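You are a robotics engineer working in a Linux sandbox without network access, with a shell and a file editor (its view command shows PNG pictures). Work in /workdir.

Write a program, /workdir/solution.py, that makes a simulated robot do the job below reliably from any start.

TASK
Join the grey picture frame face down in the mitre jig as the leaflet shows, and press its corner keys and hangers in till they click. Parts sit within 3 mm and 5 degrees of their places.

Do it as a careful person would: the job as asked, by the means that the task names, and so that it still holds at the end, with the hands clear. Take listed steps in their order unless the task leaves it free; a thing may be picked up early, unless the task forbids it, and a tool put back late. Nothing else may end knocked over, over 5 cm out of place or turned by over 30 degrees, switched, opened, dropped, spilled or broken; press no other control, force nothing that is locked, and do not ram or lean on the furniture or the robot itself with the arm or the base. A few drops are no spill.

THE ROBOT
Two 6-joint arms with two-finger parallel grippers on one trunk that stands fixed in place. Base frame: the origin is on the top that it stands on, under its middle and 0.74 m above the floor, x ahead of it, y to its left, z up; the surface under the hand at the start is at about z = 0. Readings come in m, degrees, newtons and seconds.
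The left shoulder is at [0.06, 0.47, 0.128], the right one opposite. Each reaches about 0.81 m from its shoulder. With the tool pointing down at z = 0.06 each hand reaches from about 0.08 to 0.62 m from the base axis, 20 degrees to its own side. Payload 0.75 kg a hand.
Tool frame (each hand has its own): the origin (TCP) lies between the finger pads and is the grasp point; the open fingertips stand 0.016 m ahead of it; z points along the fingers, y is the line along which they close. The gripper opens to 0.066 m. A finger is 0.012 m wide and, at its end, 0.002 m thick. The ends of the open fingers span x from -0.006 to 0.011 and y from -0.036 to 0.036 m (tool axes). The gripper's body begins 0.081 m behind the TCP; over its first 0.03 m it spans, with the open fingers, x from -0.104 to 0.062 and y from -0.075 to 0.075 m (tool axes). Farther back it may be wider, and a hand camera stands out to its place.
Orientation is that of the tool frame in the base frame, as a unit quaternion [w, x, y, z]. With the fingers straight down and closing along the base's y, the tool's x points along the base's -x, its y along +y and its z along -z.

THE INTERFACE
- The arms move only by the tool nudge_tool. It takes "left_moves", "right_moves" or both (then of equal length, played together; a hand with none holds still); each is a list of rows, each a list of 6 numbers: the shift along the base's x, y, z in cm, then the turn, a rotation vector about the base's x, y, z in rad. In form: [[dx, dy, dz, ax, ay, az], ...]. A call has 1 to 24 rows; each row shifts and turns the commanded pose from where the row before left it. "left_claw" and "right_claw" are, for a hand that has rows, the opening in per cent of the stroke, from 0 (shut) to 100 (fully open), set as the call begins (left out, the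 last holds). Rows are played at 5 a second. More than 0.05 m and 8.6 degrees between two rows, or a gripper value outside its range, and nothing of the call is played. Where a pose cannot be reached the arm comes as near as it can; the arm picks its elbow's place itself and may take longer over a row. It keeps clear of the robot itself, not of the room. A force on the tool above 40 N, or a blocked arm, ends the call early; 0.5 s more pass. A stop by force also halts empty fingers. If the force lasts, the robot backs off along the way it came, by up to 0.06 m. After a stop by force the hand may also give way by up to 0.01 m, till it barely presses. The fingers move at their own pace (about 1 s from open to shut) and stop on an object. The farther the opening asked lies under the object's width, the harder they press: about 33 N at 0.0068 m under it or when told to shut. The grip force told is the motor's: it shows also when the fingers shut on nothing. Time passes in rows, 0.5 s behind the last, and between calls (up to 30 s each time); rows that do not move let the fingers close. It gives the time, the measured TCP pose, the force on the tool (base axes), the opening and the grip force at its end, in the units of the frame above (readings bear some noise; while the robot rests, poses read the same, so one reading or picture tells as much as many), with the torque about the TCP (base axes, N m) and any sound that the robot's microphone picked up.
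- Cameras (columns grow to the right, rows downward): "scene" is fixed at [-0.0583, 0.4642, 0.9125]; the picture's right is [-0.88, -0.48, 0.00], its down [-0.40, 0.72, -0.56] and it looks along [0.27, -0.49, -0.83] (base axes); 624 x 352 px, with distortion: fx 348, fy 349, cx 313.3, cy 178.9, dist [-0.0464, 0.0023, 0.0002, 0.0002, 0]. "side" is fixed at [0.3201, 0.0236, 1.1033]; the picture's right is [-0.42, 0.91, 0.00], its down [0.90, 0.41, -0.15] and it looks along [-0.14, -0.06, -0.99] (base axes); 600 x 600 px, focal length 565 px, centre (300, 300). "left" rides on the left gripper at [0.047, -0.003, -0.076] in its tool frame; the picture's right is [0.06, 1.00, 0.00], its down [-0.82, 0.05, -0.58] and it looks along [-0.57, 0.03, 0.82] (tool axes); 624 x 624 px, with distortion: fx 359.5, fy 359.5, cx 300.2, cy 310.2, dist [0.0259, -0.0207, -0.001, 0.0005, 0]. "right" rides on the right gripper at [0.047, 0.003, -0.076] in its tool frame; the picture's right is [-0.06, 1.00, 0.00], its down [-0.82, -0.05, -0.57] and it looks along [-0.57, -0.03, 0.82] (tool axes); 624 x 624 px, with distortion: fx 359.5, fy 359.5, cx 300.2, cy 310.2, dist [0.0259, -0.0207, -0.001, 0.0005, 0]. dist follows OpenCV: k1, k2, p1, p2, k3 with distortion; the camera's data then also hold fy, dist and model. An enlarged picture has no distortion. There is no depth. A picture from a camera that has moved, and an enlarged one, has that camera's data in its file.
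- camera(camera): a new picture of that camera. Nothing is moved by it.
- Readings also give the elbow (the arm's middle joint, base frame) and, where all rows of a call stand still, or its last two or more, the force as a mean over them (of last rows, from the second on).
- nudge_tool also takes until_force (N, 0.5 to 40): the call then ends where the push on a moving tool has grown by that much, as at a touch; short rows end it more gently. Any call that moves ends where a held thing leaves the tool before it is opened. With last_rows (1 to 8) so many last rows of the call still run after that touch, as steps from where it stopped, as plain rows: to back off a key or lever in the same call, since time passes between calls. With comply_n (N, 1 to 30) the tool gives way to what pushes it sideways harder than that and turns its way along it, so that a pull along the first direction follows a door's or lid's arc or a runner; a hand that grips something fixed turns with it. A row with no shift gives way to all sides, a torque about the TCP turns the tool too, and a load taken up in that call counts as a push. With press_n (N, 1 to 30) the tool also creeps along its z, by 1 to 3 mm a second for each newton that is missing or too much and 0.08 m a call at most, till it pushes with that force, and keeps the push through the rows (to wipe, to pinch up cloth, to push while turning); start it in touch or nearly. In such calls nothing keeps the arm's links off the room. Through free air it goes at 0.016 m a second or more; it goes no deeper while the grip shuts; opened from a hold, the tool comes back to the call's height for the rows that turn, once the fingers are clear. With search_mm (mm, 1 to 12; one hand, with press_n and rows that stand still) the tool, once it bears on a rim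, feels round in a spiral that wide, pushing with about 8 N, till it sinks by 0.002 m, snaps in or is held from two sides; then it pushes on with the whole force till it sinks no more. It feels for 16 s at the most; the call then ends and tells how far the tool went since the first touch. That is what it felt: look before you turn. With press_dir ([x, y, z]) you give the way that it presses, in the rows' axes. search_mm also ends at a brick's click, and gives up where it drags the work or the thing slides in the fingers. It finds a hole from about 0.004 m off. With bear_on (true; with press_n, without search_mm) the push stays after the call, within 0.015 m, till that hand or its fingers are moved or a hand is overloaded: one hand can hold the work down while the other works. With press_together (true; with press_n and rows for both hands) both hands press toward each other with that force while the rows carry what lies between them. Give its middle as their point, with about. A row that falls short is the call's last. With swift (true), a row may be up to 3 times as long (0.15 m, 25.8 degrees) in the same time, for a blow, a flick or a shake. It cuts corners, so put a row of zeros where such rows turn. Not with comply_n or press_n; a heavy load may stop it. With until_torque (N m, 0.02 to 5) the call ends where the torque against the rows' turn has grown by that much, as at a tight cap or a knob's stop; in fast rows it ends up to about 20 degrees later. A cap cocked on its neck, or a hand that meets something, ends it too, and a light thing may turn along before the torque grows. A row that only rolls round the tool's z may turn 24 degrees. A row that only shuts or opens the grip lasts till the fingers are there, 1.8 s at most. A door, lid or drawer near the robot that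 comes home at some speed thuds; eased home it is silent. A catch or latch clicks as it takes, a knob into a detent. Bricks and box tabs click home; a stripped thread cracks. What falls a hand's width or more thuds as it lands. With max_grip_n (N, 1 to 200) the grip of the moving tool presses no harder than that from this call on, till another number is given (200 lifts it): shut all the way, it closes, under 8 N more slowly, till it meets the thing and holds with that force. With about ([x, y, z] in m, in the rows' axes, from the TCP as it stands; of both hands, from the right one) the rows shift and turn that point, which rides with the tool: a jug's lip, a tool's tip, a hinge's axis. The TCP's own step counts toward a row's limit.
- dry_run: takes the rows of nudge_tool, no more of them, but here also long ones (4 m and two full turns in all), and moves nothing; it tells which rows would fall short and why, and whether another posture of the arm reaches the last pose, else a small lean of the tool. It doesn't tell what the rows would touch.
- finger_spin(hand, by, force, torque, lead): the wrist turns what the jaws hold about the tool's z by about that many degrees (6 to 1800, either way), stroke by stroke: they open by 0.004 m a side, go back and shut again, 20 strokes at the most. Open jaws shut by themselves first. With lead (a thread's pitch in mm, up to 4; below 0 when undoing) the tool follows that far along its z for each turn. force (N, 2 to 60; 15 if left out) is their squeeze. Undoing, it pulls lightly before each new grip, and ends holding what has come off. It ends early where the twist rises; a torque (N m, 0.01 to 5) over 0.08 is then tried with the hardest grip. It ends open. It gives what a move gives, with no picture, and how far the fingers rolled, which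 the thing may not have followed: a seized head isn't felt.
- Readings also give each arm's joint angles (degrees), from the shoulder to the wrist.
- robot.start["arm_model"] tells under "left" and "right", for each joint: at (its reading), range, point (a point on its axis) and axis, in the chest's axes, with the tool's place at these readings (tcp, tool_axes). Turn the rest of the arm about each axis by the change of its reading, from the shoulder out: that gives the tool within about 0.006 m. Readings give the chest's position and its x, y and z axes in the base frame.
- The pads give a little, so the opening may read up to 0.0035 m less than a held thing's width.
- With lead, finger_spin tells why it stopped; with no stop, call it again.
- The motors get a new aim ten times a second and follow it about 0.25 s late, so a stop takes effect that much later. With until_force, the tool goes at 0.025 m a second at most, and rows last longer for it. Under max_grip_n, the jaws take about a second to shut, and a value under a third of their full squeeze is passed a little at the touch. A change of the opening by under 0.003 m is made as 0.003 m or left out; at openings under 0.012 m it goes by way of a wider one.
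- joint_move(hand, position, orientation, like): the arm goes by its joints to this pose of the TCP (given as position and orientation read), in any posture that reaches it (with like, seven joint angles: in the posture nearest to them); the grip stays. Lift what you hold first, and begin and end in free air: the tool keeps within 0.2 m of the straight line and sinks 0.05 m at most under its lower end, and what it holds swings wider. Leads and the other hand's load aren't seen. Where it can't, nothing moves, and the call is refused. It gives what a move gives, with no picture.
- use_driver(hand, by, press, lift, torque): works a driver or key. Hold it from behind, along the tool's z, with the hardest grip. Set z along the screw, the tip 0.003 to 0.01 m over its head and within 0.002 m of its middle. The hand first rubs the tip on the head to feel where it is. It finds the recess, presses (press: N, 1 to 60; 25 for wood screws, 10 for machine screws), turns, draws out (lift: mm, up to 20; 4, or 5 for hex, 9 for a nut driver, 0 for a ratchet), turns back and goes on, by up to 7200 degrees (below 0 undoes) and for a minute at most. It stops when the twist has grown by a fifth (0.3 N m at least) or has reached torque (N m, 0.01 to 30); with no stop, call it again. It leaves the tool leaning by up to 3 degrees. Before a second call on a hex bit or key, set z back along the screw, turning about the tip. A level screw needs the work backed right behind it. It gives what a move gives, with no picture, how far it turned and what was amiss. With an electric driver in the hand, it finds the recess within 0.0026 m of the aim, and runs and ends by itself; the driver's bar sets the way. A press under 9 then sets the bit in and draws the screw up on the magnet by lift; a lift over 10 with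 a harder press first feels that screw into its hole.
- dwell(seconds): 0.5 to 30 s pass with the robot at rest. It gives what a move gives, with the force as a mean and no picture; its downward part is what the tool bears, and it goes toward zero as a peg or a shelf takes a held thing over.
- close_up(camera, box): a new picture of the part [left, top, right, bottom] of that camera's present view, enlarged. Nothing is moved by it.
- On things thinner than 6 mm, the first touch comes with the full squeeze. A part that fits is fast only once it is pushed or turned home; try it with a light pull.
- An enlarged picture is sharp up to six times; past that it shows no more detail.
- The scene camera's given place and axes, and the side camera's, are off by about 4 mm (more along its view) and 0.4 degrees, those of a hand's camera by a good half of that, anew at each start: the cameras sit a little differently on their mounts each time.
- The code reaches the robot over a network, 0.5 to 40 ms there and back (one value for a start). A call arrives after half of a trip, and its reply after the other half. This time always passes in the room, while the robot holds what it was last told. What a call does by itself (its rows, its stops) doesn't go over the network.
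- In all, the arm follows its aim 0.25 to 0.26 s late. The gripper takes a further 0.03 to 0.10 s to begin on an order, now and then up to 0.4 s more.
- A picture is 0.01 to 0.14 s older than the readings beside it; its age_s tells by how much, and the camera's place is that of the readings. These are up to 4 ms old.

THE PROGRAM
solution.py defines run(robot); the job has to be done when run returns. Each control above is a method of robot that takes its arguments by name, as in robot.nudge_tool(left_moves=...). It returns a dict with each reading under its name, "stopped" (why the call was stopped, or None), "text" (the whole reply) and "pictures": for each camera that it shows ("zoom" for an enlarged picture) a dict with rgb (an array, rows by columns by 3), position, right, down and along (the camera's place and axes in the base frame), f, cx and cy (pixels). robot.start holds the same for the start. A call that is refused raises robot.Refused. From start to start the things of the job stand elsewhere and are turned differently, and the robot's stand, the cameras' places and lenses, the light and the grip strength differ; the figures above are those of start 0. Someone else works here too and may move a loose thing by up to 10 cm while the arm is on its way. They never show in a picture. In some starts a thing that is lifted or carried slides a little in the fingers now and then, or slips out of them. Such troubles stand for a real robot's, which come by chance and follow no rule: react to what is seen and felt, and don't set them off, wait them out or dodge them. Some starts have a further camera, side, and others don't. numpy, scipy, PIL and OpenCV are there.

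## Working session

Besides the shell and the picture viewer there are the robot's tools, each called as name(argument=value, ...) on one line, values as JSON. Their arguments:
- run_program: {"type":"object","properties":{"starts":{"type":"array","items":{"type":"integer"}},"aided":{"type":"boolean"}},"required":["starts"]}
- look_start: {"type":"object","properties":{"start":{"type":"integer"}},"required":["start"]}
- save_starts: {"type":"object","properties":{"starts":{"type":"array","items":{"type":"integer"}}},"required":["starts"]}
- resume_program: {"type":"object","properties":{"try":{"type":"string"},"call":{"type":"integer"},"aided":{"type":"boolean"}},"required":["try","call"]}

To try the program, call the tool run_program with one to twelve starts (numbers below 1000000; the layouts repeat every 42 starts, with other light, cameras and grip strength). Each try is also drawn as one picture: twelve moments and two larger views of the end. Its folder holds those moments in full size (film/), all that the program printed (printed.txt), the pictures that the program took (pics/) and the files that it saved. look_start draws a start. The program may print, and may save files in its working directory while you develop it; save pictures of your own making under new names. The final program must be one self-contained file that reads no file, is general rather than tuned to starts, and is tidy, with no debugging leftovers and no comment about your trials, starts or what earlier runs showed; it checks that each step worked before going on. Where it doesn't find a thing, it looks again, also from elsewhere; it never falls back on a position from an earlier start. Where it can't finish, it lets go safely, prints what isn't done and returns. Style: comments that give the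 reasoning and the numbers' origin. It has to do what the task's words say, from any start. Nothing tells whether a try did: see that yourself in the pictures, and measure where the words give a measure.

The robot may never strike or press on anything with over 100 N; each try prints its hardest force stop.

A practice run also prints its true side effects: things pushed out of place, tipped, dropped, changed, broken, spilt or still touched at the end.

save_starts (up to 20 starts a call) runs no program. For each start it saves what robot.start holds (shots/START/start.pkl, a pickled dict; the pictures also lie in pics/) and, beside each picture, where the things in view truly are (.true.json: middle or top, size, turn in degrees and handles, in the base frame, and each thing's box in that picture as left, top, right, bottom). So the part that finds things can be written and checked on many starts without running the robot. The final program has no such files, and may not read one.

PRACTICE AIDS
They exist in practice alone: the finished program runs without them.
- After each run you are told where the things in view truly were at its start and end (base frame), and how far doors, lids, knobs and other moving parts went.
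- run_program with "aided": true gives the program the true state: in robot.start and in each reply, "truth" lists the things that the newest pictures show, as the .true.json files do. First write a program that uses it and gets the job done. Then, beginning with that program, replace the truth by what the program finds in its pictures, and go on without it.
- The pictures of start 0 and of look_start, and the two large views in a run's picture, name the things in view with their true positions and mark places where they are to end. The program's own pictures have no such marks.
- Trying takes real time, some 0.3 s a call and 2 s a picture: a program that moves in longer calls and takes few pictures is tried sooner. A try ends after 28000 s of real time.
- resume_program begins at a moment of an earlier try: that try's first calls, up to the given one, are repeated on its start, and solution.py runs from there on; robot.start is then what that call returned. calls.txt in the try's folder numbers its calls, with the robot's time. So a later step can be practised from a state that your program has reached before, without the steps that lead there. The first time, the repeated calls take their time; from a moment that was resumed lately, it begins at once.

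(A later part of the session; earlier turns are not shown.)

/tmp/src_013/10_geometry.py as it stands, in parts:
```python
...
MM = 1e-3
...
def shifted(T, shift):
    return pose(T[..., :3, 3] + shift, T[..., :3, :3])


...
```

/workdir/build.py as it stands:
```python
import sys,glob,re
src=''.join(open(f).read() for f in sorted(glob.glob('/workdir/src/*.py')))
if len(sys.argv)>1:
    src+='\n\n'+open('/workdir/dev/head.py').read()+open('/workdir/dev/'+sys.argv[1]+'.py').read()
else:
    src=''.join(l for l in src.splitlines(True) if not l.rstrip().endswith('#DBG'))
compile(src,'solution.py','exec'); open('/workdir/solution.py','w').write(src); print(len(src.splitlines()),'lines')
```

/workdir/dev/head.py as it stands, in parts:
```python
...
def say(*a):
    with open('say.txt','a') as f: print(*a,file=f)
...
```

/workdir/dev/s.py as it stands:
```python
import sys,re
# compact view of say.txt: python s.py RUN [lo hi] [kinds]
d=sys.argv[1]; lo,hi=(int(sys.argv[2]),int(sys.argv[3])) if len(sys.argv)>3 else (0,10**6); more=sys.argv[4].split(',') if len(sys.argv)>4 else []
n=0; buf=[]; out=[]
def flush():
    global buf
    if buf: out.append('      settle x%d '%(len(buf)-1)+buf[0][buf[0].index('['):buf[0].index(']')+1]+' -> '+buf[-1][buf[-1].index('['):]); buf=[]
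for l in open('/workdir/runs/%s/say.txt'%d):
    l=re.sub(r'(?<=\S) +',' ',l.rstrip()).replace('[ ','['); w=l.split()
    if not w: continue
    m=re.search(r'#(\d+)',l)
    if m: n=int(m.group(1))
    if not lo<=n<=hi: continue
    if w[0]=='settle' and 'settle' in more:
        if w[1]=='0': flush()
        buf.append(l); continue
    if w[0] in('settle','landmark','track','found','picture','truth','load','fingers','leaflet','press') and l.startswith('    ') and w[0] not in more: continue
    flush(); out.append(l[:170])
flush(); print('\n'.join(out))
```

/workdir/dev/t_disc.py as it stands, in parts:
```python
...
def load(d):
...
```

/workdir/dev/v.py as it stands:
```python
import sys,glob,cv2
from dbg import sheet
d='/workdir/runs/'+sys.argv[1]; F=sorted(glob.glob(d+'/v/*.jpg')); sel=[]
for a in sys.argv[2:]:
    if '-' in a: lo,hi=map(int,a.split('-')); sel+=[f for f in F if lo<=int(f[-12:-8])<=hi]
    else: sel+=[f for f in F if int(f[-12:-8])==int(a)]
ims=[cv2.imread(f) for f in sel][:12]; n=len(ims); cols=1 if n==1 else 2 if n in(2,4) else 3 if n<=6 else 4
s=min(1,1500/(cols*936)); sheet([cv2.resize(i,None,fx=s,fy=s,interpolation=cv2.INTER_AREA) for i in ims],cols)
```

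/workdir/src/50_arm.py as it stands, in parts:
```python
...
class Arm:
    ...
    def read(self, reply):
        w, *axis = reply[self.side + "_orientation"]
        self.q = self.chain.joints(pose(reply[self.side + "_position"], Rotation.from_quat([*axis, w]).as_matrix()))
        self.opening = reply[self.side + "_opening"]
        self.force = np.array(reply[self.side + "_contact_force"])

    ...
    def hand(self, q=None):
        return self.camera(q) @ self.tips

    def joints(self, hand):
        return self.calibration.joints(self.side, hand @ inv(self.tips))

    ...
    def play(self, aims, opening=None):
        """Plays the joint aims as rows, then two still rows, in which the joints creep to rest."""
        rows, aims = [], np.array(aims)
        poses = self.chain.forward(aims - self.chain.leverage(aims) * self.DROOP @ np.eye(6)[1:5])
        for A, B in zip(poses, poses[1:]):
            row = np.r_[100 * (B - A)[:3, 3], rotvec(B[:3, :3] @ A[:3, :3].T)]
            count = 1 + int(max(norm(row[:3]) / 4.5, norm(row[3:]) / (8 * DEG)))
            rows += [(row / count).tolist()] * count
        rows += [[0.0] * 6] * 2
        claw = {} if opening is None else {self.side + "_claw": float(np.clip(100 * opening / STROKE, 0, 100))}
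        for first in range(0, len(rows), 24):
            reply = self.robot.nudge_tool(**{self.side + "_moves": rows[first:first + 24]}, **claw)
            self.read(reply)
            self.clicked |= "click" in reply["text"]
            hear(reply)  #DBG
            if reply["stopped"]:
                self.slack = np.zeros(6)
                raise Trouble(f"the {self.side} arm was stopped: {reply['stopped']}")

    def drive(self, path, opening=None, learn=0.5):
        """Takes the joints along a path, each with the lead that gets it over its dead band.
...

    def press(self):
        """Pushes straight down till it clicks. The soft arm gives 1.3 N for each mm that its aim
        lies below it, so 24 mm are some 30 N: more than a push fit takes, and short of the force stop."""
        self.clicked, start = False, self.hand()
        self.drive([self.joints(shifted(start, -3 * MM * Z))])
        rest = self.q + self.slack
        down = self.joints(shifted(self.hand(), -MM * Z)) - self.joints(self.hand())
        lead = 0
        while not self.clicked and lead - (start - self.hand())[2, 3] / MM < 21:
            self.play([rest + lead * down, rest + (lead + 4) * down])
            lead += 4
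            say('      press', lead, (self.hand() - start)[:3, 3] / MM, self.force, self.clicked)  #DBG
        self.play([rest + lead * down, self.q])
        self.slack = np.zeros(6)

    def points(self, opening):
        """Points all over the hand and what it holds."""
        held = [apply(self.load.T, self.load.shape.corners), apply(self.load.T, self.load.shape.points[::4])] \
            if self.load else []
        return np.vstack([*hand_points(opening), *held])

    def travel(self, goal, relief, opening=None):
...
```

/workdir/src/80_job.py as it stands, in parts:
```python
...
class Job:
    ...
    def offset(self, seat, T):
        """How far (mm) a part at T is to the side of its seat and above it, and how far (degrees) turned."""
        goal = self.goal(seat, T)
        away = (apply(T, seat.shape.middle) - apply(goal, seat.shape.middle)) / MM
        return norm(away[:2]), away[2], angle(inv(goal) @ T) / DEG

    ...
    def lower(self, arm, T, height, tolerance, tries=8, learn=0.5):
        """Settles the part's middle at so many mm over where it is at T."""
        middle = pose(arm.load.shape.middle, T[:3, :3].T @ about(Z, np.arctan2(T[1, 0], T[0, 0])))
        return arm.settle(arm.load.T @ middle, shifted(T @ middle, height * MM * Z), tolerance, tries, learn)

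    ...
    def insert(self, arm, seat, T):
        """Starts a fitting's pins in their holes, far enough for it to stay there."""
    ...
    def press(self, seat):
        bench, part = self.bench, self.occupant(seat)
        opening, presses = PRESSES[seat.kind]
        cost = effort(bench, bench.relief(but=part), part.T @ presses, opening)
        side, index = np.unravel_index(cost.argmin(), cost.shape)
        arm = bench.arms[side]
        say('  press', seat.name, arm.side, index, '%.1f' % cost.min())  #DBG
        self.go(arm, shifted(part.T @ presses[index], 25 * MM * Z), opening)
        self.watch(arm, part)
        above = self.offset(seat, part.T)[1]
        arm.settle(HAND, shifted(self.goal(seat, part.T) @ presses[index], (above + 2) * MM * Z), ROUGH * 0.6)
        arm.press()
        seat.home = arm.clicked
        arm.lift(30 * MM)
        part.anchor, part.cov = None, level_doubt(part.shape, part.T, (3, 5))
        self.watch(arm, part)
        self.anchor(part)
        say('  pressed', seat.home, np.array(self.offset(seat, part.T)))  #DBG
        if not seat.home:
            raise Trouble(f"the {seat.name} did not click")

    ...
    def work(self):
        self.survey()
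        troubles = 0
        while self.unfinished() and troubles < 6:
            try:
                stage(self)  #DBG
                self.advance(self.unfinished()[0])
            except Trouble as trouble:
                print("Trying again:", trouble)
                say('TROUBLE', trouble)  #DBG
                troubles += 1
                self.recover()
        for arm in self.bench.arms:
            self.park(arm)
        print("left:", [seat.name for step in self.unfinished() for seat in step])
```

```bash
cd /workdir; python dev/s.py 021_start0 195 206 settle,truth,press | cut -c1-170; python dev/s.py 021_start1 142 157 settle,truth,press | cut -c1-170; python - <<'E'
import sys; sys.path.insert(0,'dev')
import pickle
f=open('runs/021_start1/log.pkl','rb'); L=[]
try:
    while True: L.append(pickle.load(f))
except EOFError: pass
print(L[149][2]['text']); print(L[149][2].keys())
E
```

```text
      truth corner key [224.0 -126.0 39.0] 0.0 3 err [1.5 -1.3 -0.7] dyaw 1.0 tilt 1.6
  released True [225.0 -123.9 38.3]
== stage #195 t=257 wall 283 ['near right corner key', 'far right corner key', 'far left corner key', 'near left corner key']
  press near right corner key right 4 0.1
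      truth corner key [224.0 -126.0 39.0] 0.0 3 err [1.8 -0.9 -0.1] dyaw 0.3 tilt 7.1
      settle x1 [-0.1 1.4 19.8 0.6 1.1 0.0] -> [0.3 -0.6 0.8 0.1 0.3 0.1] 0.5 [1.9 1.6 3.7]
      press 4 [1.1 1.9 -3.1] [1.6 2.6 13.9] False
      press 8 [1.4 2.0 -4.9] [0.5 1.4 15.8] False
      #202 {'heard': 'snap'} None
      press 12 [1.2 1.6 -7.3] [1.2 -0.7 15.6] False
      press 16 [1.3 1.9 -7.5] [-1.6 -1.4 24.9] False
      press 20 [1.4 1.9 -7.7] [-1.6 -1.8 36.4] False
      #205 {} stopped in row 3 (right hand): the force on the tool passed its limit at 46 N (the readings are from after the stop); the commanded pose is now the measured
TROUBLE the right arm was stopped: stopped in row 3 (right hand): the force on the tool passed its limit at 46 N (the readings are from after the stop); the commanded pos
== stage #206 t=270 wall 301 ['near right corner key', 'far right corner key', 'far left corner key', 'near left corner key']
  press near right corner key right 6 0.1
      truth corner key [223.0 -26.0 38.0] 1.0 1 err [1.1 -0.1 0.7] dyaw 0.1 tilt 0.5
  released True [226.4 -26.6 38.7]
== stage #142 t=209 wall 230 ['near right corner key', 'far right corner key', 'far left corner key', 'near left corner key']
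  press near right corner key right 4 0.2
      truth corner key [223.0 -26.0 38.0] 1.0 1 err [1.2 -0.2 -0.4] dyaw 0.0 tilt 1.9
      settle x2 [0.3 3.1 26.1 0.3 0.3 0.5] -> [0.0 -0.8 -0.8 -0.2 -0.1 0.2] 1.4 [4.7 11.2 -4.7]
      press 4 [-0.9 0.5 -3.5] [3.1 5.1 12.5] False
      #149 {'heard': 'snap'} None
      press 8 [-0.9 0.3 -5.0] [2.3 5.4 16.8] False
      press 12 [-0.9 0.5 -5.1] [1.3 1.6 21.9] False
      press 16 [-0.8 0.8 -5.0] [0.6 -0.6 25.9] False
      press 20 [-0.6 0.8 -5.0] [-1.4 -6.2 27.6] False
      press 24 [-0.5 1.0 -5.0] [-1.4 0.1 34.7] False
      press 28 [-0.3 1.0 -5.0] [0.7 -1.3 37.8] False
      truth corner key [224.0 -26.0 34.0] 1.0 0 err [1.0 -0.5 -0.7] dyaw 0.1 tilt 0.4
  pressed False [1.0 -0.9 1.4]
TROUBLE the near right corner key did not click
== stage #157 t=229 wall 256 ['near right corner key', 'far right corner key', 'far left corner key', 'near left corner key']
  press near right corner key right 4 0.2
time_s: 220.5
left_position: [0.2696, 0.5024, 0.217]
left_orientation: [0.0, -0.002, 1.0, 0.017]
left_contact_force: [2.3, 0.2, -0.4]
left_mean force: [2.1, 0.27, 0.38]
left_ft_torque: [0.06, 0.01, -0.02]
left_opening: 0.0382
left_finger_force: 0.1
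left_joint angles: [-7.0, -28.1, 0.0, 118.9, -1.9, 89.0, -6.8]
left_elbow: [-0.028, 0.459, 0.4211]
right_position: [0.2267, -0.0282, 0.0597]
right_orientation: [-0.015, -0.414, 0.91, 0.003]
right_contact_force: [2.3, 5.4, 16.8]
right_mean force: [1.81, 4.28, 15.49]
right_ft_torque: [-0.62, 0.14, -0.03]
right_opening: 0.033
right_finger_force: 0.1
right_joint angles: [68.7, 28.3, 0.0, 82.1, 1.5, 70.7, 19.3]
right_elbow: [0.1309, -0.289, 0.3641]
right joints allow a turn about the tool's z of: [150.0, -190.0]
chest position: [0.0, 0.0001, 0.128]
chest axes: [[1.0, 0.0, 0.0001], [0.0, 1.0, 0.0], [-0.0001, 0.0, 1.0]]
heard: snap
dict_keys(['stopped', 'text', 'time_s', 'left_position', 'left_orientation', 'left_contact_force', 'left_mean force', 'left_ft_torque', 'left_opening', 'left_finger_force', 'left_joint angles', 'left_elbow', 'right_position', 'right_orientation', 'right_contact_force', 'right_mean force', 'right_ft_torque', 'right_opening', 'right_finger_force', 'right_joint angles', 'right_elbow', "right joints allow a turn about the tool's z of", 'chest position', 'chest axes', 'heard', 'truth', 'pictures'])
```

```bash
cd /workdir; python - <<'E'
import re
p='src/50_arm.py'; s=open(p).read()
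s=s.replace('''self.clicked |= "click" in reply["text"]''','''self.clicked |= any(sound in str(reply.get("heard")) for sound in ("snap", "click"))''')
a=s.index('    def press(self):'); b=s.index('    def points(self, opening):')
s=s[:a]+'''    def press(self):
        """Pushes straight down till it clicks, or with 35 N: a push fit takes up to 25 N and the joints'
        friction the rest. The soft arm adds 1 to 3 N for each mm that its aim goes lower.

        Tells whether the full force was reached."""
        self.clicked, start = False, self.hand()
        self.drive([self.joints(shifted(start, -3 * MM * Z))], learn=0)
        aim = self.q + self.slack
        down = self.joints(shifted(self.hand(), -3 * MM * Z)) - self.joints(self.hand())
        try:
            while not self.clicked and self.force[2] < 35 and (start - self.hand())[2, 3] < 16 * MM:
                self.play([aim, aim := aim + down])
                say('      press', (self.hand() - start)[:3, 3] / MM, self.force, self.clicked)  #DBG
        except Trouble:
            return True
        firm = self.force[2] >= 35
        self.play([aim, self.q])
        self.slack = np.zeros(6)
        return firm

'''+s[b:]
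open(p,'w').write(s)
p='src/80_job.py'; s=open(p).read()
s=s.replace('''        arm.press()
        seat.home = arm.clicked
''','''        firm = arm.press()
''').replace('''        say('  pressed', seat.home,''','''        # One that had clicked before stays silent, but then it lies flat after the full force.
        seat.home = arm.clicked or firm and self.offset(seat, part.T)[1] < 1.2
        say('  pressed', arm.clicked, firm,''')
s=s.replace("troubles < 6","troubles < 8")
open(p,'w').write(s)
E
python build.py e_job
```

```text
1606 lines
```

run_program(starts=[0,1,2,3], aided=true)

```text
start 0: the program ran to its end; ended at 1184 s after 907 calls; force stops 0; side effects: none; picture: runs/022_start0/film.png
truly, at the start (base frame, m): plain long moulding middle [0.298, 0.246, 0.016], turned -4.0 degrees; plain short moulding middle [0.306, 0.365, 0.016], turned -4.0 degrees; drilled long moulding middle [0.302, 0.306, 0.016], turned -4.0 degrees; drilled short moulding middle [0.293, 0.186, 0.016], turned -4.0 degrees; corner key middle [0.242, -0.395, 0.015], turned 167.0 degrees; corner key middle [0.445, -0.232, 0.009], turned -101.0 degrees; corner key middle [0.3, -0.234, 0.017], turned 79.0 degrees; corner key middle [0.407, -0.399, 0.012], turned 143.0 degrees; bridge hanger middle [0.109, -0.221, 0.005], turned -110.0 degrees; bridge hanger middle [0.324, -0.394, 0.011], turned 27.0 degrees; mitre jig middle [0.29, -0.03, 0.014], turned -90.0 degrees; lantern plinth middle [0.577, -0.508, 0.012], turned -77.0 degrees; fittings board middle [0.31, -0.31, 0.009], turned -90.0 degrees; joining leaflet middle [0.585, -0.044, 0.133], turned -90.0 degrees; moulding board middle [0.3, 0.276, 0.003], turned -94.0 degrees
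truly, at the end (base frame, m): plain long moulding middle [0.214, -0.03, 0.024], turned -90.0 degrees; plain short moulding middle [0.289, -0.136, 0.024], turned 0.0 degrees; drilled long moulding middle [0.365, -0.031, 0.024], turned 90.0 degrees; drilled short moulding middle [0.29, 0.077, 0.024], turned 180.0 degrees; corner key middle [0.356, -0.127, 0.035], turned 90.0 degrees; corner key middle [0.224, 0.067, 0.034], turned -90.0 degrees; corner key middle [0.223, -0.127, 0.036], turned -1.0 degrees; corner key middle [0.357, 0.067, 0.034], turned 179.0 degrees; bridge hanger middle [0.288, 0.053, 0.023], turned 175.0 degrees; bridge hanger middle [0.413, -0.037, 0.008], turned 90.0 degrees; fittings board middle [0.309, -0.31, 0.009], turned -90.0 degrees; moulding board middle [0.3, 0.276, 0.003], turned -94.0 degrees; lantern plinth middle [0.577, -0.508, 0.012], turned -77.0 degrees
Trying again: the left arm was stopped: stopped in row 5 (left hand): the held thing left the tool; the commanded pose is now the measured one
Trying again: the near left corner key does not find its holes
Trying again: the corner key is not where it was
Trying again: the near left corner key does not find its holes
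Trying again: the corner key is not where it was
Trying again: the hanger is not where it was
Trying again: the far hanger does not find its holes
Trying again: the right arm was stopped: stopped in row 5 (right hand): the held thing left the tool; the commanded pose is now the measured one
left: ['far hanger', 'left hanger']

start 1: the program ran to its end; ended at 676 s after 454 calls; force stops 1, the hardest at 40 N; side effects: jn hanger far is still touched; picture: runs/022_start1/film.png
truly, at the start (base frame, m): plain long moulding middle [0.315, 0.367, 0.016], turned 6.0 degrees; plain short moulding middle [0.361, 0.503, 0.016], turned -159.0 degrees; drilled long moulding middle [0.309, 0.427, 0.016], turned 6.0 degrees; drilled short moulding middle [0.321, 0.307, 0.016], turned 6.0 degrees; corner key middle [0.27, -0.334, 0.009], turned 106.0 degrees; corner key middle [0.181, -0.123, 0.012], turned -108.0 degrees; corner key middle [0.255, -0.227, 0.017], turned 180.0 degrees; corner key middle [0.36, -0.331, 0.009], turned 140.0 degrees; bridge hanger middle [0.349, -0.21, 0.011], turned 103.0 degrees; bridge hanger middle [0.427, -0.314, 0.007], turned 83.0 degrees; fittings board middle [0.31, -0.21, 0.009], turned -90.0 degrees; mitre jig middle [0.29, 0.07, 0.014], turned -90.0 degrees; moulding board middle [0.312, 0.397, 0.003], turned -84.0 degrees; joining leaflet middle [0.563, 0.024, 0.133], turned -87.0 degrees; lantern plinth middle [0.564, -0.382, 0.012], turned -64.0 degrees
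truly, at the end (base frame, m): plain long moulding middle [0.214, 0.069, 0.024], turned -90.0 degrees; plain short moulding middle [0.29, -0.036, 0.024], turned 0.0 degrees; drilled long moulding middle [0.367, 0.071, 0.024], turned 90.0 degrees; drilled short moulding middle [0.29, 0.176, 0.024], turned -180.0 degrees; corner key middle [0.357, 0.167, 0.034], turned 179.0 degrees; corner key middle [0.224, 0.166, 0.034], turned -90.0 degrees; corner key middle [0.224, -0.027, 0.035], turned 1.0 degrees; corner key middle [0.357, -0.026, 0.035], turned 91.0 degrees; bridge hanger middle [0.481, -0.077, 0.143], turned 58.0 degrees; joining leaflet middle [0.563, 0.024, 0.133], turned -87.0 degrees; moulding board middle [0.312, 0.397, 0.003], turned -84.0 degrees; fittings board middle [0.31, -0.21, 0.009], turned -90.0 degrees; mitre jig middle [0.29, 0.07, 0.014], turned -90.0 degrees; lantern plinth middle [0.564, -0.382, 0.012], turned -64.0 degrees
Trying again: the corner key is not where it was
Trying again: the far hanger does not find its holes
Trying again: the left hanger does not find its holes
Trying again: there is no place for the hanger as it is held
Trying again: there is no place for the hanger as it is held
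Trying again: there is no place for the hanger as it is held
Trying again: there is no place for the hanger as it is held
Trying again: there is no place for the hanger as it is held
  File "solution.py", line 828, in travel
    self.drive(self.joints(np.array([*over, *down])), opening, 0.8)
    ~~~~~~~~~~^^^^^^^^^^^^^^^^^^^^^^^^^^^^^^^^^^^^^^^^^^^^^^^^^^^^^
  File "solution.py", line 743, in drive
    self.play(aims, opening)
    ~~~~~~~~~^^^^^^^^^^^^^^^
  File "solution.py", line 732, in play
    raise Trouble(f"the {self.side} arm was stopped: {reply['stopped']}")
<run_path>.Trouble: the right arm was stopped: stopped in row 15 (right hand): the force on the tool passed its limit at 40 N (the readings are from after the stop); the commanded pose is now the measured one

start 2: the program ran to its end; ended at 575 s after 323 calls; force stops 0; side effects: jn jig was pushed out of place; jn near is still touched; picture: runs/022_start2/film.png
truly, at the start (base frame, m): plain long moulding middle [0.32, 0.345, 0.016], turned 0.0 degrees; plain short moulding middle [0.33, 0.5, 0.016], turned 151.0 degrees; drilled long moulding middle [0.32, 0.405, 0.016], turned 0.0 degrees; drilled short moulding middle [0.371, 0.262, 0.016], turned -4.0 degrees; corner key middle [0.221, -0.328, 0.009], turned 179.0 degrees; corner key middle [0.235, -0.243, 0.017], turned -86.0 degrees; corner key middle [0.308, -0.143, 0.017], turned -86.0 degrees; corner key middle [0.387, -0.269, 0.018], turned 130.0 degrees; bridge hanger middle [0.423, -0.128, 0.009], turned -16.0 degrees; bridge hanger middle [0.376, -0.197, 0.011], turned 18.0 degrees; fittings board middle [0.305, -0.201, 0.009], turned -86.0 degrees; moulding board middle [0.32, 0.375, 0.003], turned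 -90.0 degrees; mitre jig middle [0.29, 0.07, 0.014], turned -90.0 degrees; joining leaflet middle [0.581, 0.072, 0.133], turned -89.0 degrees; lantern plinth middle [0.562, -0.404, 0.012], turned -101.0 degrees
truly, at the end (base frame, m): plain long moulding middle [0.275, 0.502, 0.208], turned 0.0 degrees; plain short moulding middle [0.22, 0.123, 0.024], turned -8.0 degrees; drilled long moulding middle [0.31, 0.218, 0.024], turned 82.0 degrees; drilled short moulding middle [0.249, 0.334, 0.024], turned 172.0 degrees; corner key middle [0.195, -0.059, 0.022], turned -176.0 degrees; corner key middle [0.089, -0.039, 0.025], turned -90.0 degrees; corner key middle [0.287, 0.124, 0.035], turned 82.0 degrees; corner key middle [0.249, -0.041, 0.03], turned -72.0 degrees; bridge hanger middle [0.407, -0.09, 0.009], turned -146.0 degrees; bridge hanger middle [0.232, 0.0, 0.026], turned 15.0 degrees; moulding board middle [0.316, 0.49, 0.003], turned -98.0 degrees; mitre jig middle [0.234, 0.229, 0.014], turned -98.0 degrees; lantern plinth middle [0.562, -0.404, 0.012], turned -101.0 degrees
Trying again: the right arm was stopped: stopped in row 15 (right hand): the held thing left the tool; the commanded pose is now the measured one
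Trying again: the corner key is not where it was
Trying again: the corner key is not where it was
Trying again: the plain long moulding does not go down in the jig
Trying again: there is no place for the moulding as it is held
Trying again: there is no place for the moulding as it is held
Trying again: there is no place for the moulding as it is held
Trying again: there is no place for the moulding as it is held
left: ['drilled long moulding', 'plain long moulding', 'drilled short moulding', 'plain short moulding', 'near right corner key', 'far right corner key', 'far left corner key', 'near left corner key', 'far hanger', 'left hanger']

start 3: the program ran to its end; ended at 762 s after 529 calls; force stops 0; side effects: none; picture: runs/022_start3/film.png
truly, at the start (base frame, m): plain long moulding middle [0.411, 0.206, 0.016], turned -172.0 degrees; plain short moulding middle [0.344, 0.361, 0.016], turned 16.0 degrees; drilled long moulding middle [0.289, 0.27, 0.016], turned 11.0 degrees; drilled short moulding middle [0.366, 0.14, 0.016], turned 6.0 degrees; corner key middle [0.202, -0.342, 0.017], turned 157.0 degrees; corner key middle [0.252, -0.448, 0.015], turned -130.0 degrees; corner key middle [0.317, -0.293, 0.017], turned 24.0 degrees; corner key middle [0.432, -0.291, 0.009], turned -161.0 degrees; bridge hanger middle [0.353, -0.425, 0.011], turned -104.0 degrees; bridge hanger middle [0.41, -0.36, 0.011], turned -71.0 degrees; mitre jig middle [0.29, -0.08, 0.014], turned -90.0 degrees; fittings board middle [0.304, -0.372, 0.009], turned -84.0 degrees; joining leaflet middle [0.575, -0.08, 0.133], turned -90.0 degrees; moulding board middle [0.295, 0.24, 0.003], turned -79.0 degrees; lantern plinth middle [0.54, -0.531,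 0.012], turned -62.0 degrees
truly, at the end (base frame, m): 
Trying again: the corner key is not where it was
Trying again: the hanger is not where it was
Trying again: the fingers don't get down beside the hanger
Trying again: the far hanger does not find its holes
Trying again: no hand can take the hanger as it lies
Trying again: no hand can take the hanger as it lies
Trying again: no hand can take the hanger as it lies
Trying again: the hanger is not where it was
left: ['left hanger']
```

```bash
cd /workdir; python dev/s.py 022_start2 100 330 | cut -c1-150 | head -70
```

```text
  pick moulding [326.0 498.6 16.1] cost -0.1 0 3 0
  gripped 27.2
  to plain short moulding [287.6 -38.1 34.0] [0.0 0.0 0.2] left 0.0 81
  laid [0.1 0.4 0.1]
  released True [287.7 -38.0 24.3]
== stage #122 t=177 wall 204 ['near right corner key', 'far right corner key', 'far left corner key', 'near left corner key']
  pick corner key [306.8 -150.0 17.8] cost 0.3 1 5 0
  pick corner key [306.3 -145.0 17.4] cost -0.7 1 5 0
  FORGET moulding [211.6 68.0 24.0] 0.50/0.17/0.46
  gripped 12.7
  to far right corner key [373.9 -47.6 34.0] [0.0 0.0 90.2] left 0.0 372
  inserted [0.3 8.1 2.2]
  inserted [0.3 5.3 1.1]
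  released True [354.5 -27.6 39.0]
== stage #159 t=226 wall 263 ['plain long moulding']
  hunt moulding [211.6 68.0 24.0] 7
  pick moulding [211.2 68.0 25.9] cost 1.2 0 24 0
== stage #165 t=243 wall 275 ['near right corner key', 'far right corner key', 'far left corner key', 'near left corner key']
  press far right corner key right 5 0.5
      #174 {'heard': 'snap'} None
  pressed True False [0.3 1.8 1.6]
== stage #177 t=265 wall 296 ['near right corner key', 'far left corner key', 'near left corner key']
  pick corner key [385.6 -267.5 15.7] cost 0.3 1 5 0
  pick corner key [385.2 -270.6 17.5] cost -0.7 1 5 0
  gripped 12.7
  to near right corner key [202.0 -48.0 34.0] [0.0 0.0 0.2] left 0.0 391
      #189 {} stopped in row 15 (right hand): the held thing left the tool; the commanded pose is now the measured one
TROUBLE the right arm was stopped: stopped in row 15 (right hand): the held thing left the tool; the commanded pose is now the measured one
== stage #190 t=291 wall 340 ['near right corner key', 'far left corner key', 'near left corner key']
  pick corner key [233.5 -244.1 28.3] cost 0.3 1 5 0
  FORGET corner key [233.5 -244.1 28.3] 0.00/0.00/0.80
TROUBLE the corner key is not where it was
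== stage #192 t=295 wall 347 ['near right corner key', 'far left corner key', 'near left corner key']
  hunt corner key [393.0 -512.9 27.2] 14
  FORGET hanger [421.6 -128.0 4.6] 0.26/0.21/1.00
  FORGET hanger [375.4 -198.8 20.6] 0.01/0.00/0.64
  hunt corner key [233.5 -244.1 28.3] 13
  FORGET moulding [211.2 68.1 24.0] 0.16/0.00/0.90
  pick corner key [221.7 -333.7 7.7] cost 0.5 1 14 0
  pick corner key [221.2 -334.3 8.3] cost -0.4 1 14 0
  gripped 12.9
  to near right corner key [201.6 -47.9 34.0] [0.0 0.0 0.2] left 0.0 371
  inserted [3.6 3.5 8.6]
  FORGET corner key [74.1 -23.8 5.8] 0.41/0.25/0.69
  inserted [1.0 5.3 0.6]
  FORGET corner key [221.5 -27.4 39.2] 0.23/0.07/0.94
TROUBLE the corner key is not where it was
== stage #230 t=349 wall 420 ['plain long moulding']
  hunt moulding [211.2 68.1 24.0] 11
  FORGET moulding [363.2 68.6 24.0] 0.02/0.00/0.86
  FORGET moulding [286.8 174.4 24.0] 0.09/-0.00/0.76
  FORGET moulding [287.6 -37.6 24.0] 0.13/0.00/0.41
  FORGET corner key [354.4 -27.5 34.0] 0.01/0.00/1.00
  hunt moulding [226.8 342.7 18.8] 17
  hunt moulding [145.5 255.1 16.1] 17
  hunt moulding [154.7 237.7 26.6] 17
  hunt moulding [363.2 68.6 24.0] 17
  hunt moulding [307.2 220.8 25.4] 17
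  hunt moulding [286.8 174.4 24.0] 13
  FORGET corner key [470.1 0.8 30.3] 0.62/0.12/0.59
  hunt moulding [308.9 241.3 36.4] 14
  hunt moulding [305.9 216.3 31.8] 14
  hunt moulding [287.6 -37.6 24.0] 15
  hunt moulding [310.4 239.8 40.4] 16
  FORGET moulding [132.2 231.3 -15.9] 0.49/0.24/0.58
  hunt moulding [132.2 231.3 -15.9] 17
  hunt moulding [335.1 517.4 3.4] 17
  hunt moulding [192.7 124.6 30.9] 15
  hunt moulding [307.0 215.1 31.2] 9
  hunt moulding [306.0 218.6 37.2] 7
```

View /workdir/runs/022_start2/film.png

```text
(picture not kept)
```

```bash
cd /workdir; cat dev/log.py; python dev/s.py 022_start2 177 192 settle,truth,load | cut -c1-170; cd dev; python - <<'E'
from log import *
import numpy as np
np.set_printoptions(precision=1,suppress=True,linewidth=190)
L=load('022_start2')
for n in range(183,192):
    name,kw,r=L[n]
    rows=np.array(kw.get('right_moves',[[0]*6]))
    print(n,name,len(rows),'sum',rows.sum(0)[:3]*10,np.degrees(rows.sum(0)[3:]),r.get('time_s'),r.get('right_position'),r.get('right_joint angles'),r.get('right_contact_force'),r.get('right_opening'))
rows=np.array(L[189][1]['right_moves']); print(np.c_[rows[:,:3].cumsum(0)*10,np.degrees(rows[:,3:])])
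print(L[189][2]['text'])
E
```

```text
import pickle,cv2
def load(d):
    L=[]
    with open(d+'/log.pkl','rb') as f:
        while True:
            try: name,kw,r=pickle.load(f)
            except (EOFError,pickle.UnpicklingError): break
            for p in r['pictures'].values(): p['rgb']=cv2.imdecode(p['rgb'],1)
            L.append((name,kw,r))
    return L
      truth corner key [357.0 -26.0 35.0] 90.0 1 err [0.3 0.2 -1.0] dyaw 0.2 tilt 0.7
  pressed True False [0.3 1.8 1.6]
== stage #177 t=265 wall 296 ['near right corner key', 'far left corner key', 'near left corner key']
  pick corner key [385.6 -267.5 15.7] cost 0.3 1 5 0
      truth corner key [387.0 -269.0 18.0] 130.0 0 err [0.9 -0.0 -0.5] dyaw 0.5 tilt 0.1
  pick corner key [385.2 -270.6 17.5] cost -0.7 1 5 0
      settle x1 [-3.1 -3.2 21.3 0.7 -1.2 0.3] -> [-0.1 0.2 0.8 -0.0 0.2 0.3] 0.4 [2.2 0.0 5.1]
      truth corner key [387.0 -269.0 18.0] 130.0 0 err [0.9 0.0 -0.3] dyaw 0.3 tilt 0.1
      truth bridge hanger [376.0 -197.0 11.0] 18.0 90 err [1.0 0.1 -0.0] dyaw -0.2 tilt 91.4
      settle x1 [0.1 0.1 18.8 -0.0 0.1 0.4] -> [0.4 0.1 0.0 0.1 -0.1 -0.3] 0.2 [0.8 0.5 4.8]
  gripped 12.7
    load 0.78 52 [-1.0 -0.2 -1.8 -0.3 -8.4 1.1]
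      truth bridge hanger [375.0 -200.0 29.0] 17.0 86 err [3.2 2.8 -8.4] dyaw 1.0 tilt 92.3
      truth LOAD corner key [384.0 -271.0 39.0] 130.0 0 err [2.9 -1.6 -0.5] dyaw 1.0 tilt 8.6
  to near right corner key [202.0 -48.0 34.0] [0.0 0.0 0.2] left 0.0 391
      #189 {} stopped in row 15 (right hand): the held thing left the tool; the commanded pose is now the measured one
TROUBLE the right arm was stopped: stopped in row 15 (right hand): the held thing left the tool; the commanded pose is now the measured one
== stage #190 t=291 wall 340 ['near right corner key', 'far left corner key', 'near left corner key']
  pick corner key [233.5 -244.1 28.3] cost 0.3 1 5 0
  FORGET corner key [233.5 -244.1 28.3] 0.00/0.00/0.80
TROUBLE the corner key is not where it was
== stage #192 t=295 wall 347 ['near right corner key', 'far left corner key', 'near left corner key']
  hunt corner key [393.0 -512.9 27.2] 14
  FORGET hanger [421.6 -128.0 4.6] 0.26/0.21/1.00
  FORGET hanger [375.4 -198.8 20.6] 0.01/0.00/0.64Traceback (most recent call last):
  File "<stdin>", line 4, in <module>
  File "/workdir/dev/log.py", line 4, in load
    with open(d+'/log.pkl','rb') as f:
         ~~~~^^^^^^^^^^^^^^^^^^^
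FileNotFoundError: [Errno 2] No such file or directory: '022_start2/log.pkl'
```

```bash
cd /workdir/dev; python - <<'E'
from log import *
import numpy as np
np.set_printoptions(precision=1,suppress=True,linewidth=190)
L=load('../runs/022_start2')
for n in range(183,192):
    name,kw,r=L[n]
    rows=np.array(kw.get('right_moves',[[0]*6]))
    print(n,name,len(rows),'sum',rows.sum(0)[:3]*10,np.degrees(rows.sum(0)[3:]),r.get('time_s'),r.get('right_position'),r.get('right_contact_force'),r.get('right_opening'))
    for t in r.get('truth') or []:
        if n>=186 and ('board' in t['name'] or 'hanger' in t['name'] or 'jig' in t['name']): print('     ',t['name'],t['centre'],t['yaw'],t['tilt'])
rows=np.array(L[189][1]['right_moves']); print(np.c_[rows[:,:3].cumsum(0)*10,np.degrees(rows[:,3:])])
E
python v.py 022_start2 178 180 188 191
```

```text
183 nudge_tool 2 sum [0. 0. 0.] [0. 0. 0.] 276.1 [0.3922, -0.2574, 0.0366] [-3.3, -1.5, 4.3] 0.0127
184 nudge_tool 2 sum [0. 0. 0.] [0. 0. 0.] 277.0 [0.3922, -0.2574, 0.0365] [-3.9, -0.5, 2.8] 0.0127
185 nudge_tool 5 sum [ 3.   2.1 41.4] [ 1.2 -1.9  0.1] 278.5 [0.3907, -0.2588, 0.0577] [0.4, 1.1, -11.1] 0.0127
186 camera 1 sum [0 0 0] [0. 0. 0.] None None None None
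      bridge hanger [0.423, -0.129, 0.018] -20.0 65
      bridge hanger [0.375, -0.2, 0.029] 17.0 86
      fittings board [0.304, -0.202, 0.021] -87.0 5
      moulding board [0.32, 0.375, 0.003] -90.0 0
      mitre jig [0.29, 0.07, 0.014] -90.0 0
187 nudge_tool 3 sum [-1.  -0.6  3.6] [-0.1  0.2  0. ] 280.0 [0.3903, -0.2586, 0.0618] [2.1, 0.5, -10.9] 0.0127
      bridge hanger [0.422, -0.129, 0.019] -21.0 67
      bridge hanger [0.375, -0.2, 0.032] 17.0 86
      fittings board [0.304, -0.203, 0.024] -87.0 6
      moulding board [0.32, 0.375, 0.003] -90.0 0
      mitre jig [0.29, 0.07, 0.014] -90.0 0
188 nudge_tool 24 sum [-90.7 158.    2.6] [  8.8   1.6 152.9] 285.3 [0.3215, -0.1202, 0.0781] [-3.0, -28.5, 0.4] 0.013
      bridge hanger [0.407, -0.09, 0.009] -146.0 180
      bridge hanger [0.307, -0.079, 0.046] 24.0 85
      fittings board [0.236, -0.089, 0.036] -81.0 7
      moulding board [0.311, 0.416, 0.003] -89.0 0
      mitre jig [0.273, 0.145, 0.014] -89.0 0
189 nudge_tool 15 sum [-74.1  61.4  -4.5] [ 9.3  0.  76.2] 289.3 [0.2314, -0.0397, 0.0782] [-2.5, -3.8, -1.5] 0.0
      bridge hanger [0.407, -0.09, 0.009] -146.0 180
      bridge hanger [0.232, 0.001, 0.026] 15.0 97
      fittings board [0.161, 0.001, 0.023] -90.0 7
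      moulding board [0.316, 0.49, 0.003] -98.0 0
      mitre jig [0.234, 0.229, 0.014] -98.0 0
190 nudge_tool 5 sum [ 0.3 -0.2 35.9] [ 1.1 -0.6 -0. ] 290.8 [0.2311, -0.0399, 0.0995] [0.3, 1.5, -7.4] 0.0
      bridge hanger [0.407, -0.09, 0.009] -146.0 180
      bridge hanger [0.232, 0.001, 0.026] 15.0 96
      fittings board [0.161, 0.001, 0.023] -90.0 7
      moulding board [0.316, 0.49, 0.003] -98.0 0
      mitre jig [0.234, 0.229, 0.014] -98.0 0
191 nudge_tool 16 sum [  -9.7 -206.6  -27.9] [-15.1 -12.6 -85.8] 295.1 [0.2214, -0.2442, 0.0878] [5.6, 11.4, -0.7] 0.03
      bridge hanger [0.407, -0.09, 0.009] -146.0 180
      bridge hanger [0.232, 0.001, 0.026] 15.0 96
      moulding board [0.316, 0.49, 0.003] -98.0 0
      fittings board [0.161, 0.001, 0.023] -90.0 7
      mitre jig [0.234, 0.229, 0.014] -98.0 0
[[ -4.8   6.7  24.9   2.5  -1.5   6.4]
 [-11.1  11.4   6.7  -1.3   1.2   6.4]
 [-16.8  17.    6.4   0.7  -0.    6.4]
 [-22.6  22.5   6.2   0.7  -0.    6.4]
 [-28.5  27.9   5.9   0.8  -0.    6.4]
 [-34.6  33.3   5.5   0.8   0.    6.4]
 [-40.8  38.5   5.2   0.8   0.    6.3]
 [-47.1  43.6   4.8   0.8   0.    6.3]
 [-53.5  48.6   4.4   0.9   0.    6.3]
 [-60.   53.4   4.    0.9   0.    6.3]
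 [-66.7  58.2   3.6   0.9   0.1   6.3]
 [-73.5  62.8   3.2   0.9   0.1   6.3]
 [-74.1  61.4  -4.5  -0.2   0.1  -0.1]
 [-74.1  61.4  -4.5   0.    0.    0. ]
 [-74.1  61.4  -4.5   0.    0.    0. ]]Traceback (most recent call last):
  File "/workdir/dev/v.py", line 8, in <module>
    s=min(1,1500/(cols*936)); sheet([cv2.resize(i,None,fx=s,fy=s,interpolation=cv2.INTER_AREA) for i in ims],cols)
                              ~~~~~^^^^^^^^^^^^^^^^^^^^^^^^^^^^^^^^^^^^^^^^^^^^^^^^^^^^^^^^^^^^^^^^^^^^^^^^^^^^^^^
  File "/workdir/dev/dbg.py", line 21, in sheet
    H=max(i.shape[0] for i in ims);W=max(i.shape[1] for i in ims)
ValueError: max() iterable argument is empty
```

View /workdir/dev/m.png

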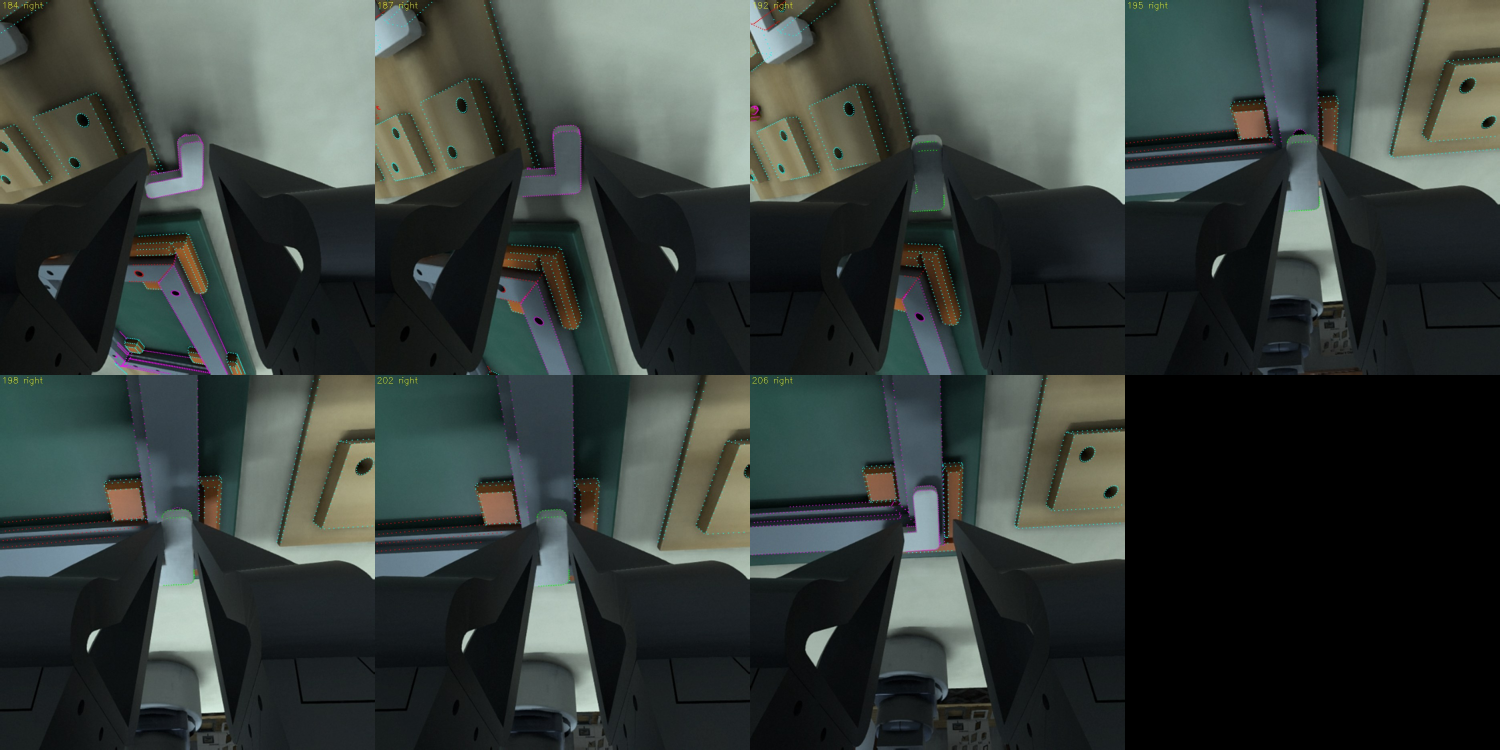

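```bash
cd /workdir/dev; cat v.py; ls ../runs/022_start2/v | tr '\n' ' ' | cut -c1-900; python v.py ../runs/022_start2 178-186
```

```text
import sys,glob,cv2
from dbg import sheet
d='/workdir/runs/'+sys.argv[1]; F=sorted(glob.glob(d+'/v/*.jpg')); sel=[]
for a in sys.argv[2:]:
    if '-' in a: lo,hi=map(int,a.split('-')); sel+=[f for f in F if lo<=int(f[-12:-8])<=hi]
    else: sel+=[f for f in F if int(f[-12:-8])==int(a)]
ims=[cv2.imread(f) for f in sel][:12]; n=len(ims); cols=1 if n==1 else 2 if n in(2,4) else 3 if n<=6 else 4
s=min(1,1500/(cols*936)); sheet([cv2.resize(i,None,fx=s,fy=s,interpolation=cv2.INTER_AREA) for i in ims],cols)
0018_000.jpg 0018_001.jpg 0018_002.jpg 0018_003.jpg 0018_004.jpg 0018_005.jpg 0018_006.jpg 0018_007.jpg 0021_008.jpg 0023_009.jpg 0028_010.jpg 0031_011.jpg 0035_012.jpg 0040_013.jpg 0044_014.jpg 0048_015.jpg 0050_016.jpg 0052_017.jpg 0057_018.jpg 0059_019.jpg 0061_020.jpg 0069_021.jpg 0073_022.jpg 0076_023.jpg 0078_024.jpg 0083_025.jpg 0086_026.jpg 0088_027.jpg 0093_028.jpg 0097_029.jpg 0101_030.jpg 0103_031.jpg 0108_032.jpg 0111_033.jpg 0113_034.jpg 0118_035.jpg 0122_036.jpg 0127_037.jpg 0129_038.jpg 0134_039.jpg 0138_040.jpg 0143_041.jpg 0148_042.jpg 0150_043.jpg 0152_044.jpg 0155_045.jpg 0159_046.jpg 0163_047.jpg 0165_048.jpg 0168_049.jpg 0177_050.jpg 0179_051.jpg 0181_052.jpg 0186_053.jpg 0192_054.jpg 0194_055.jpg 0196_056.jpg 0199_057.jpg 0201_058.jpg 0206_059.jpg 0210_060.jpg 0213_061.jpg 0217_062.jpg 0219_063.jpg 0222_064.jpg 0226_065.jpg 0230_066.jpg 0233_067.jpg 0235_068.jpg 023
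```

```bash
cd /workdir/dev; python v.py 022_start2 179 181 186 192
```

```text
(no output)
```

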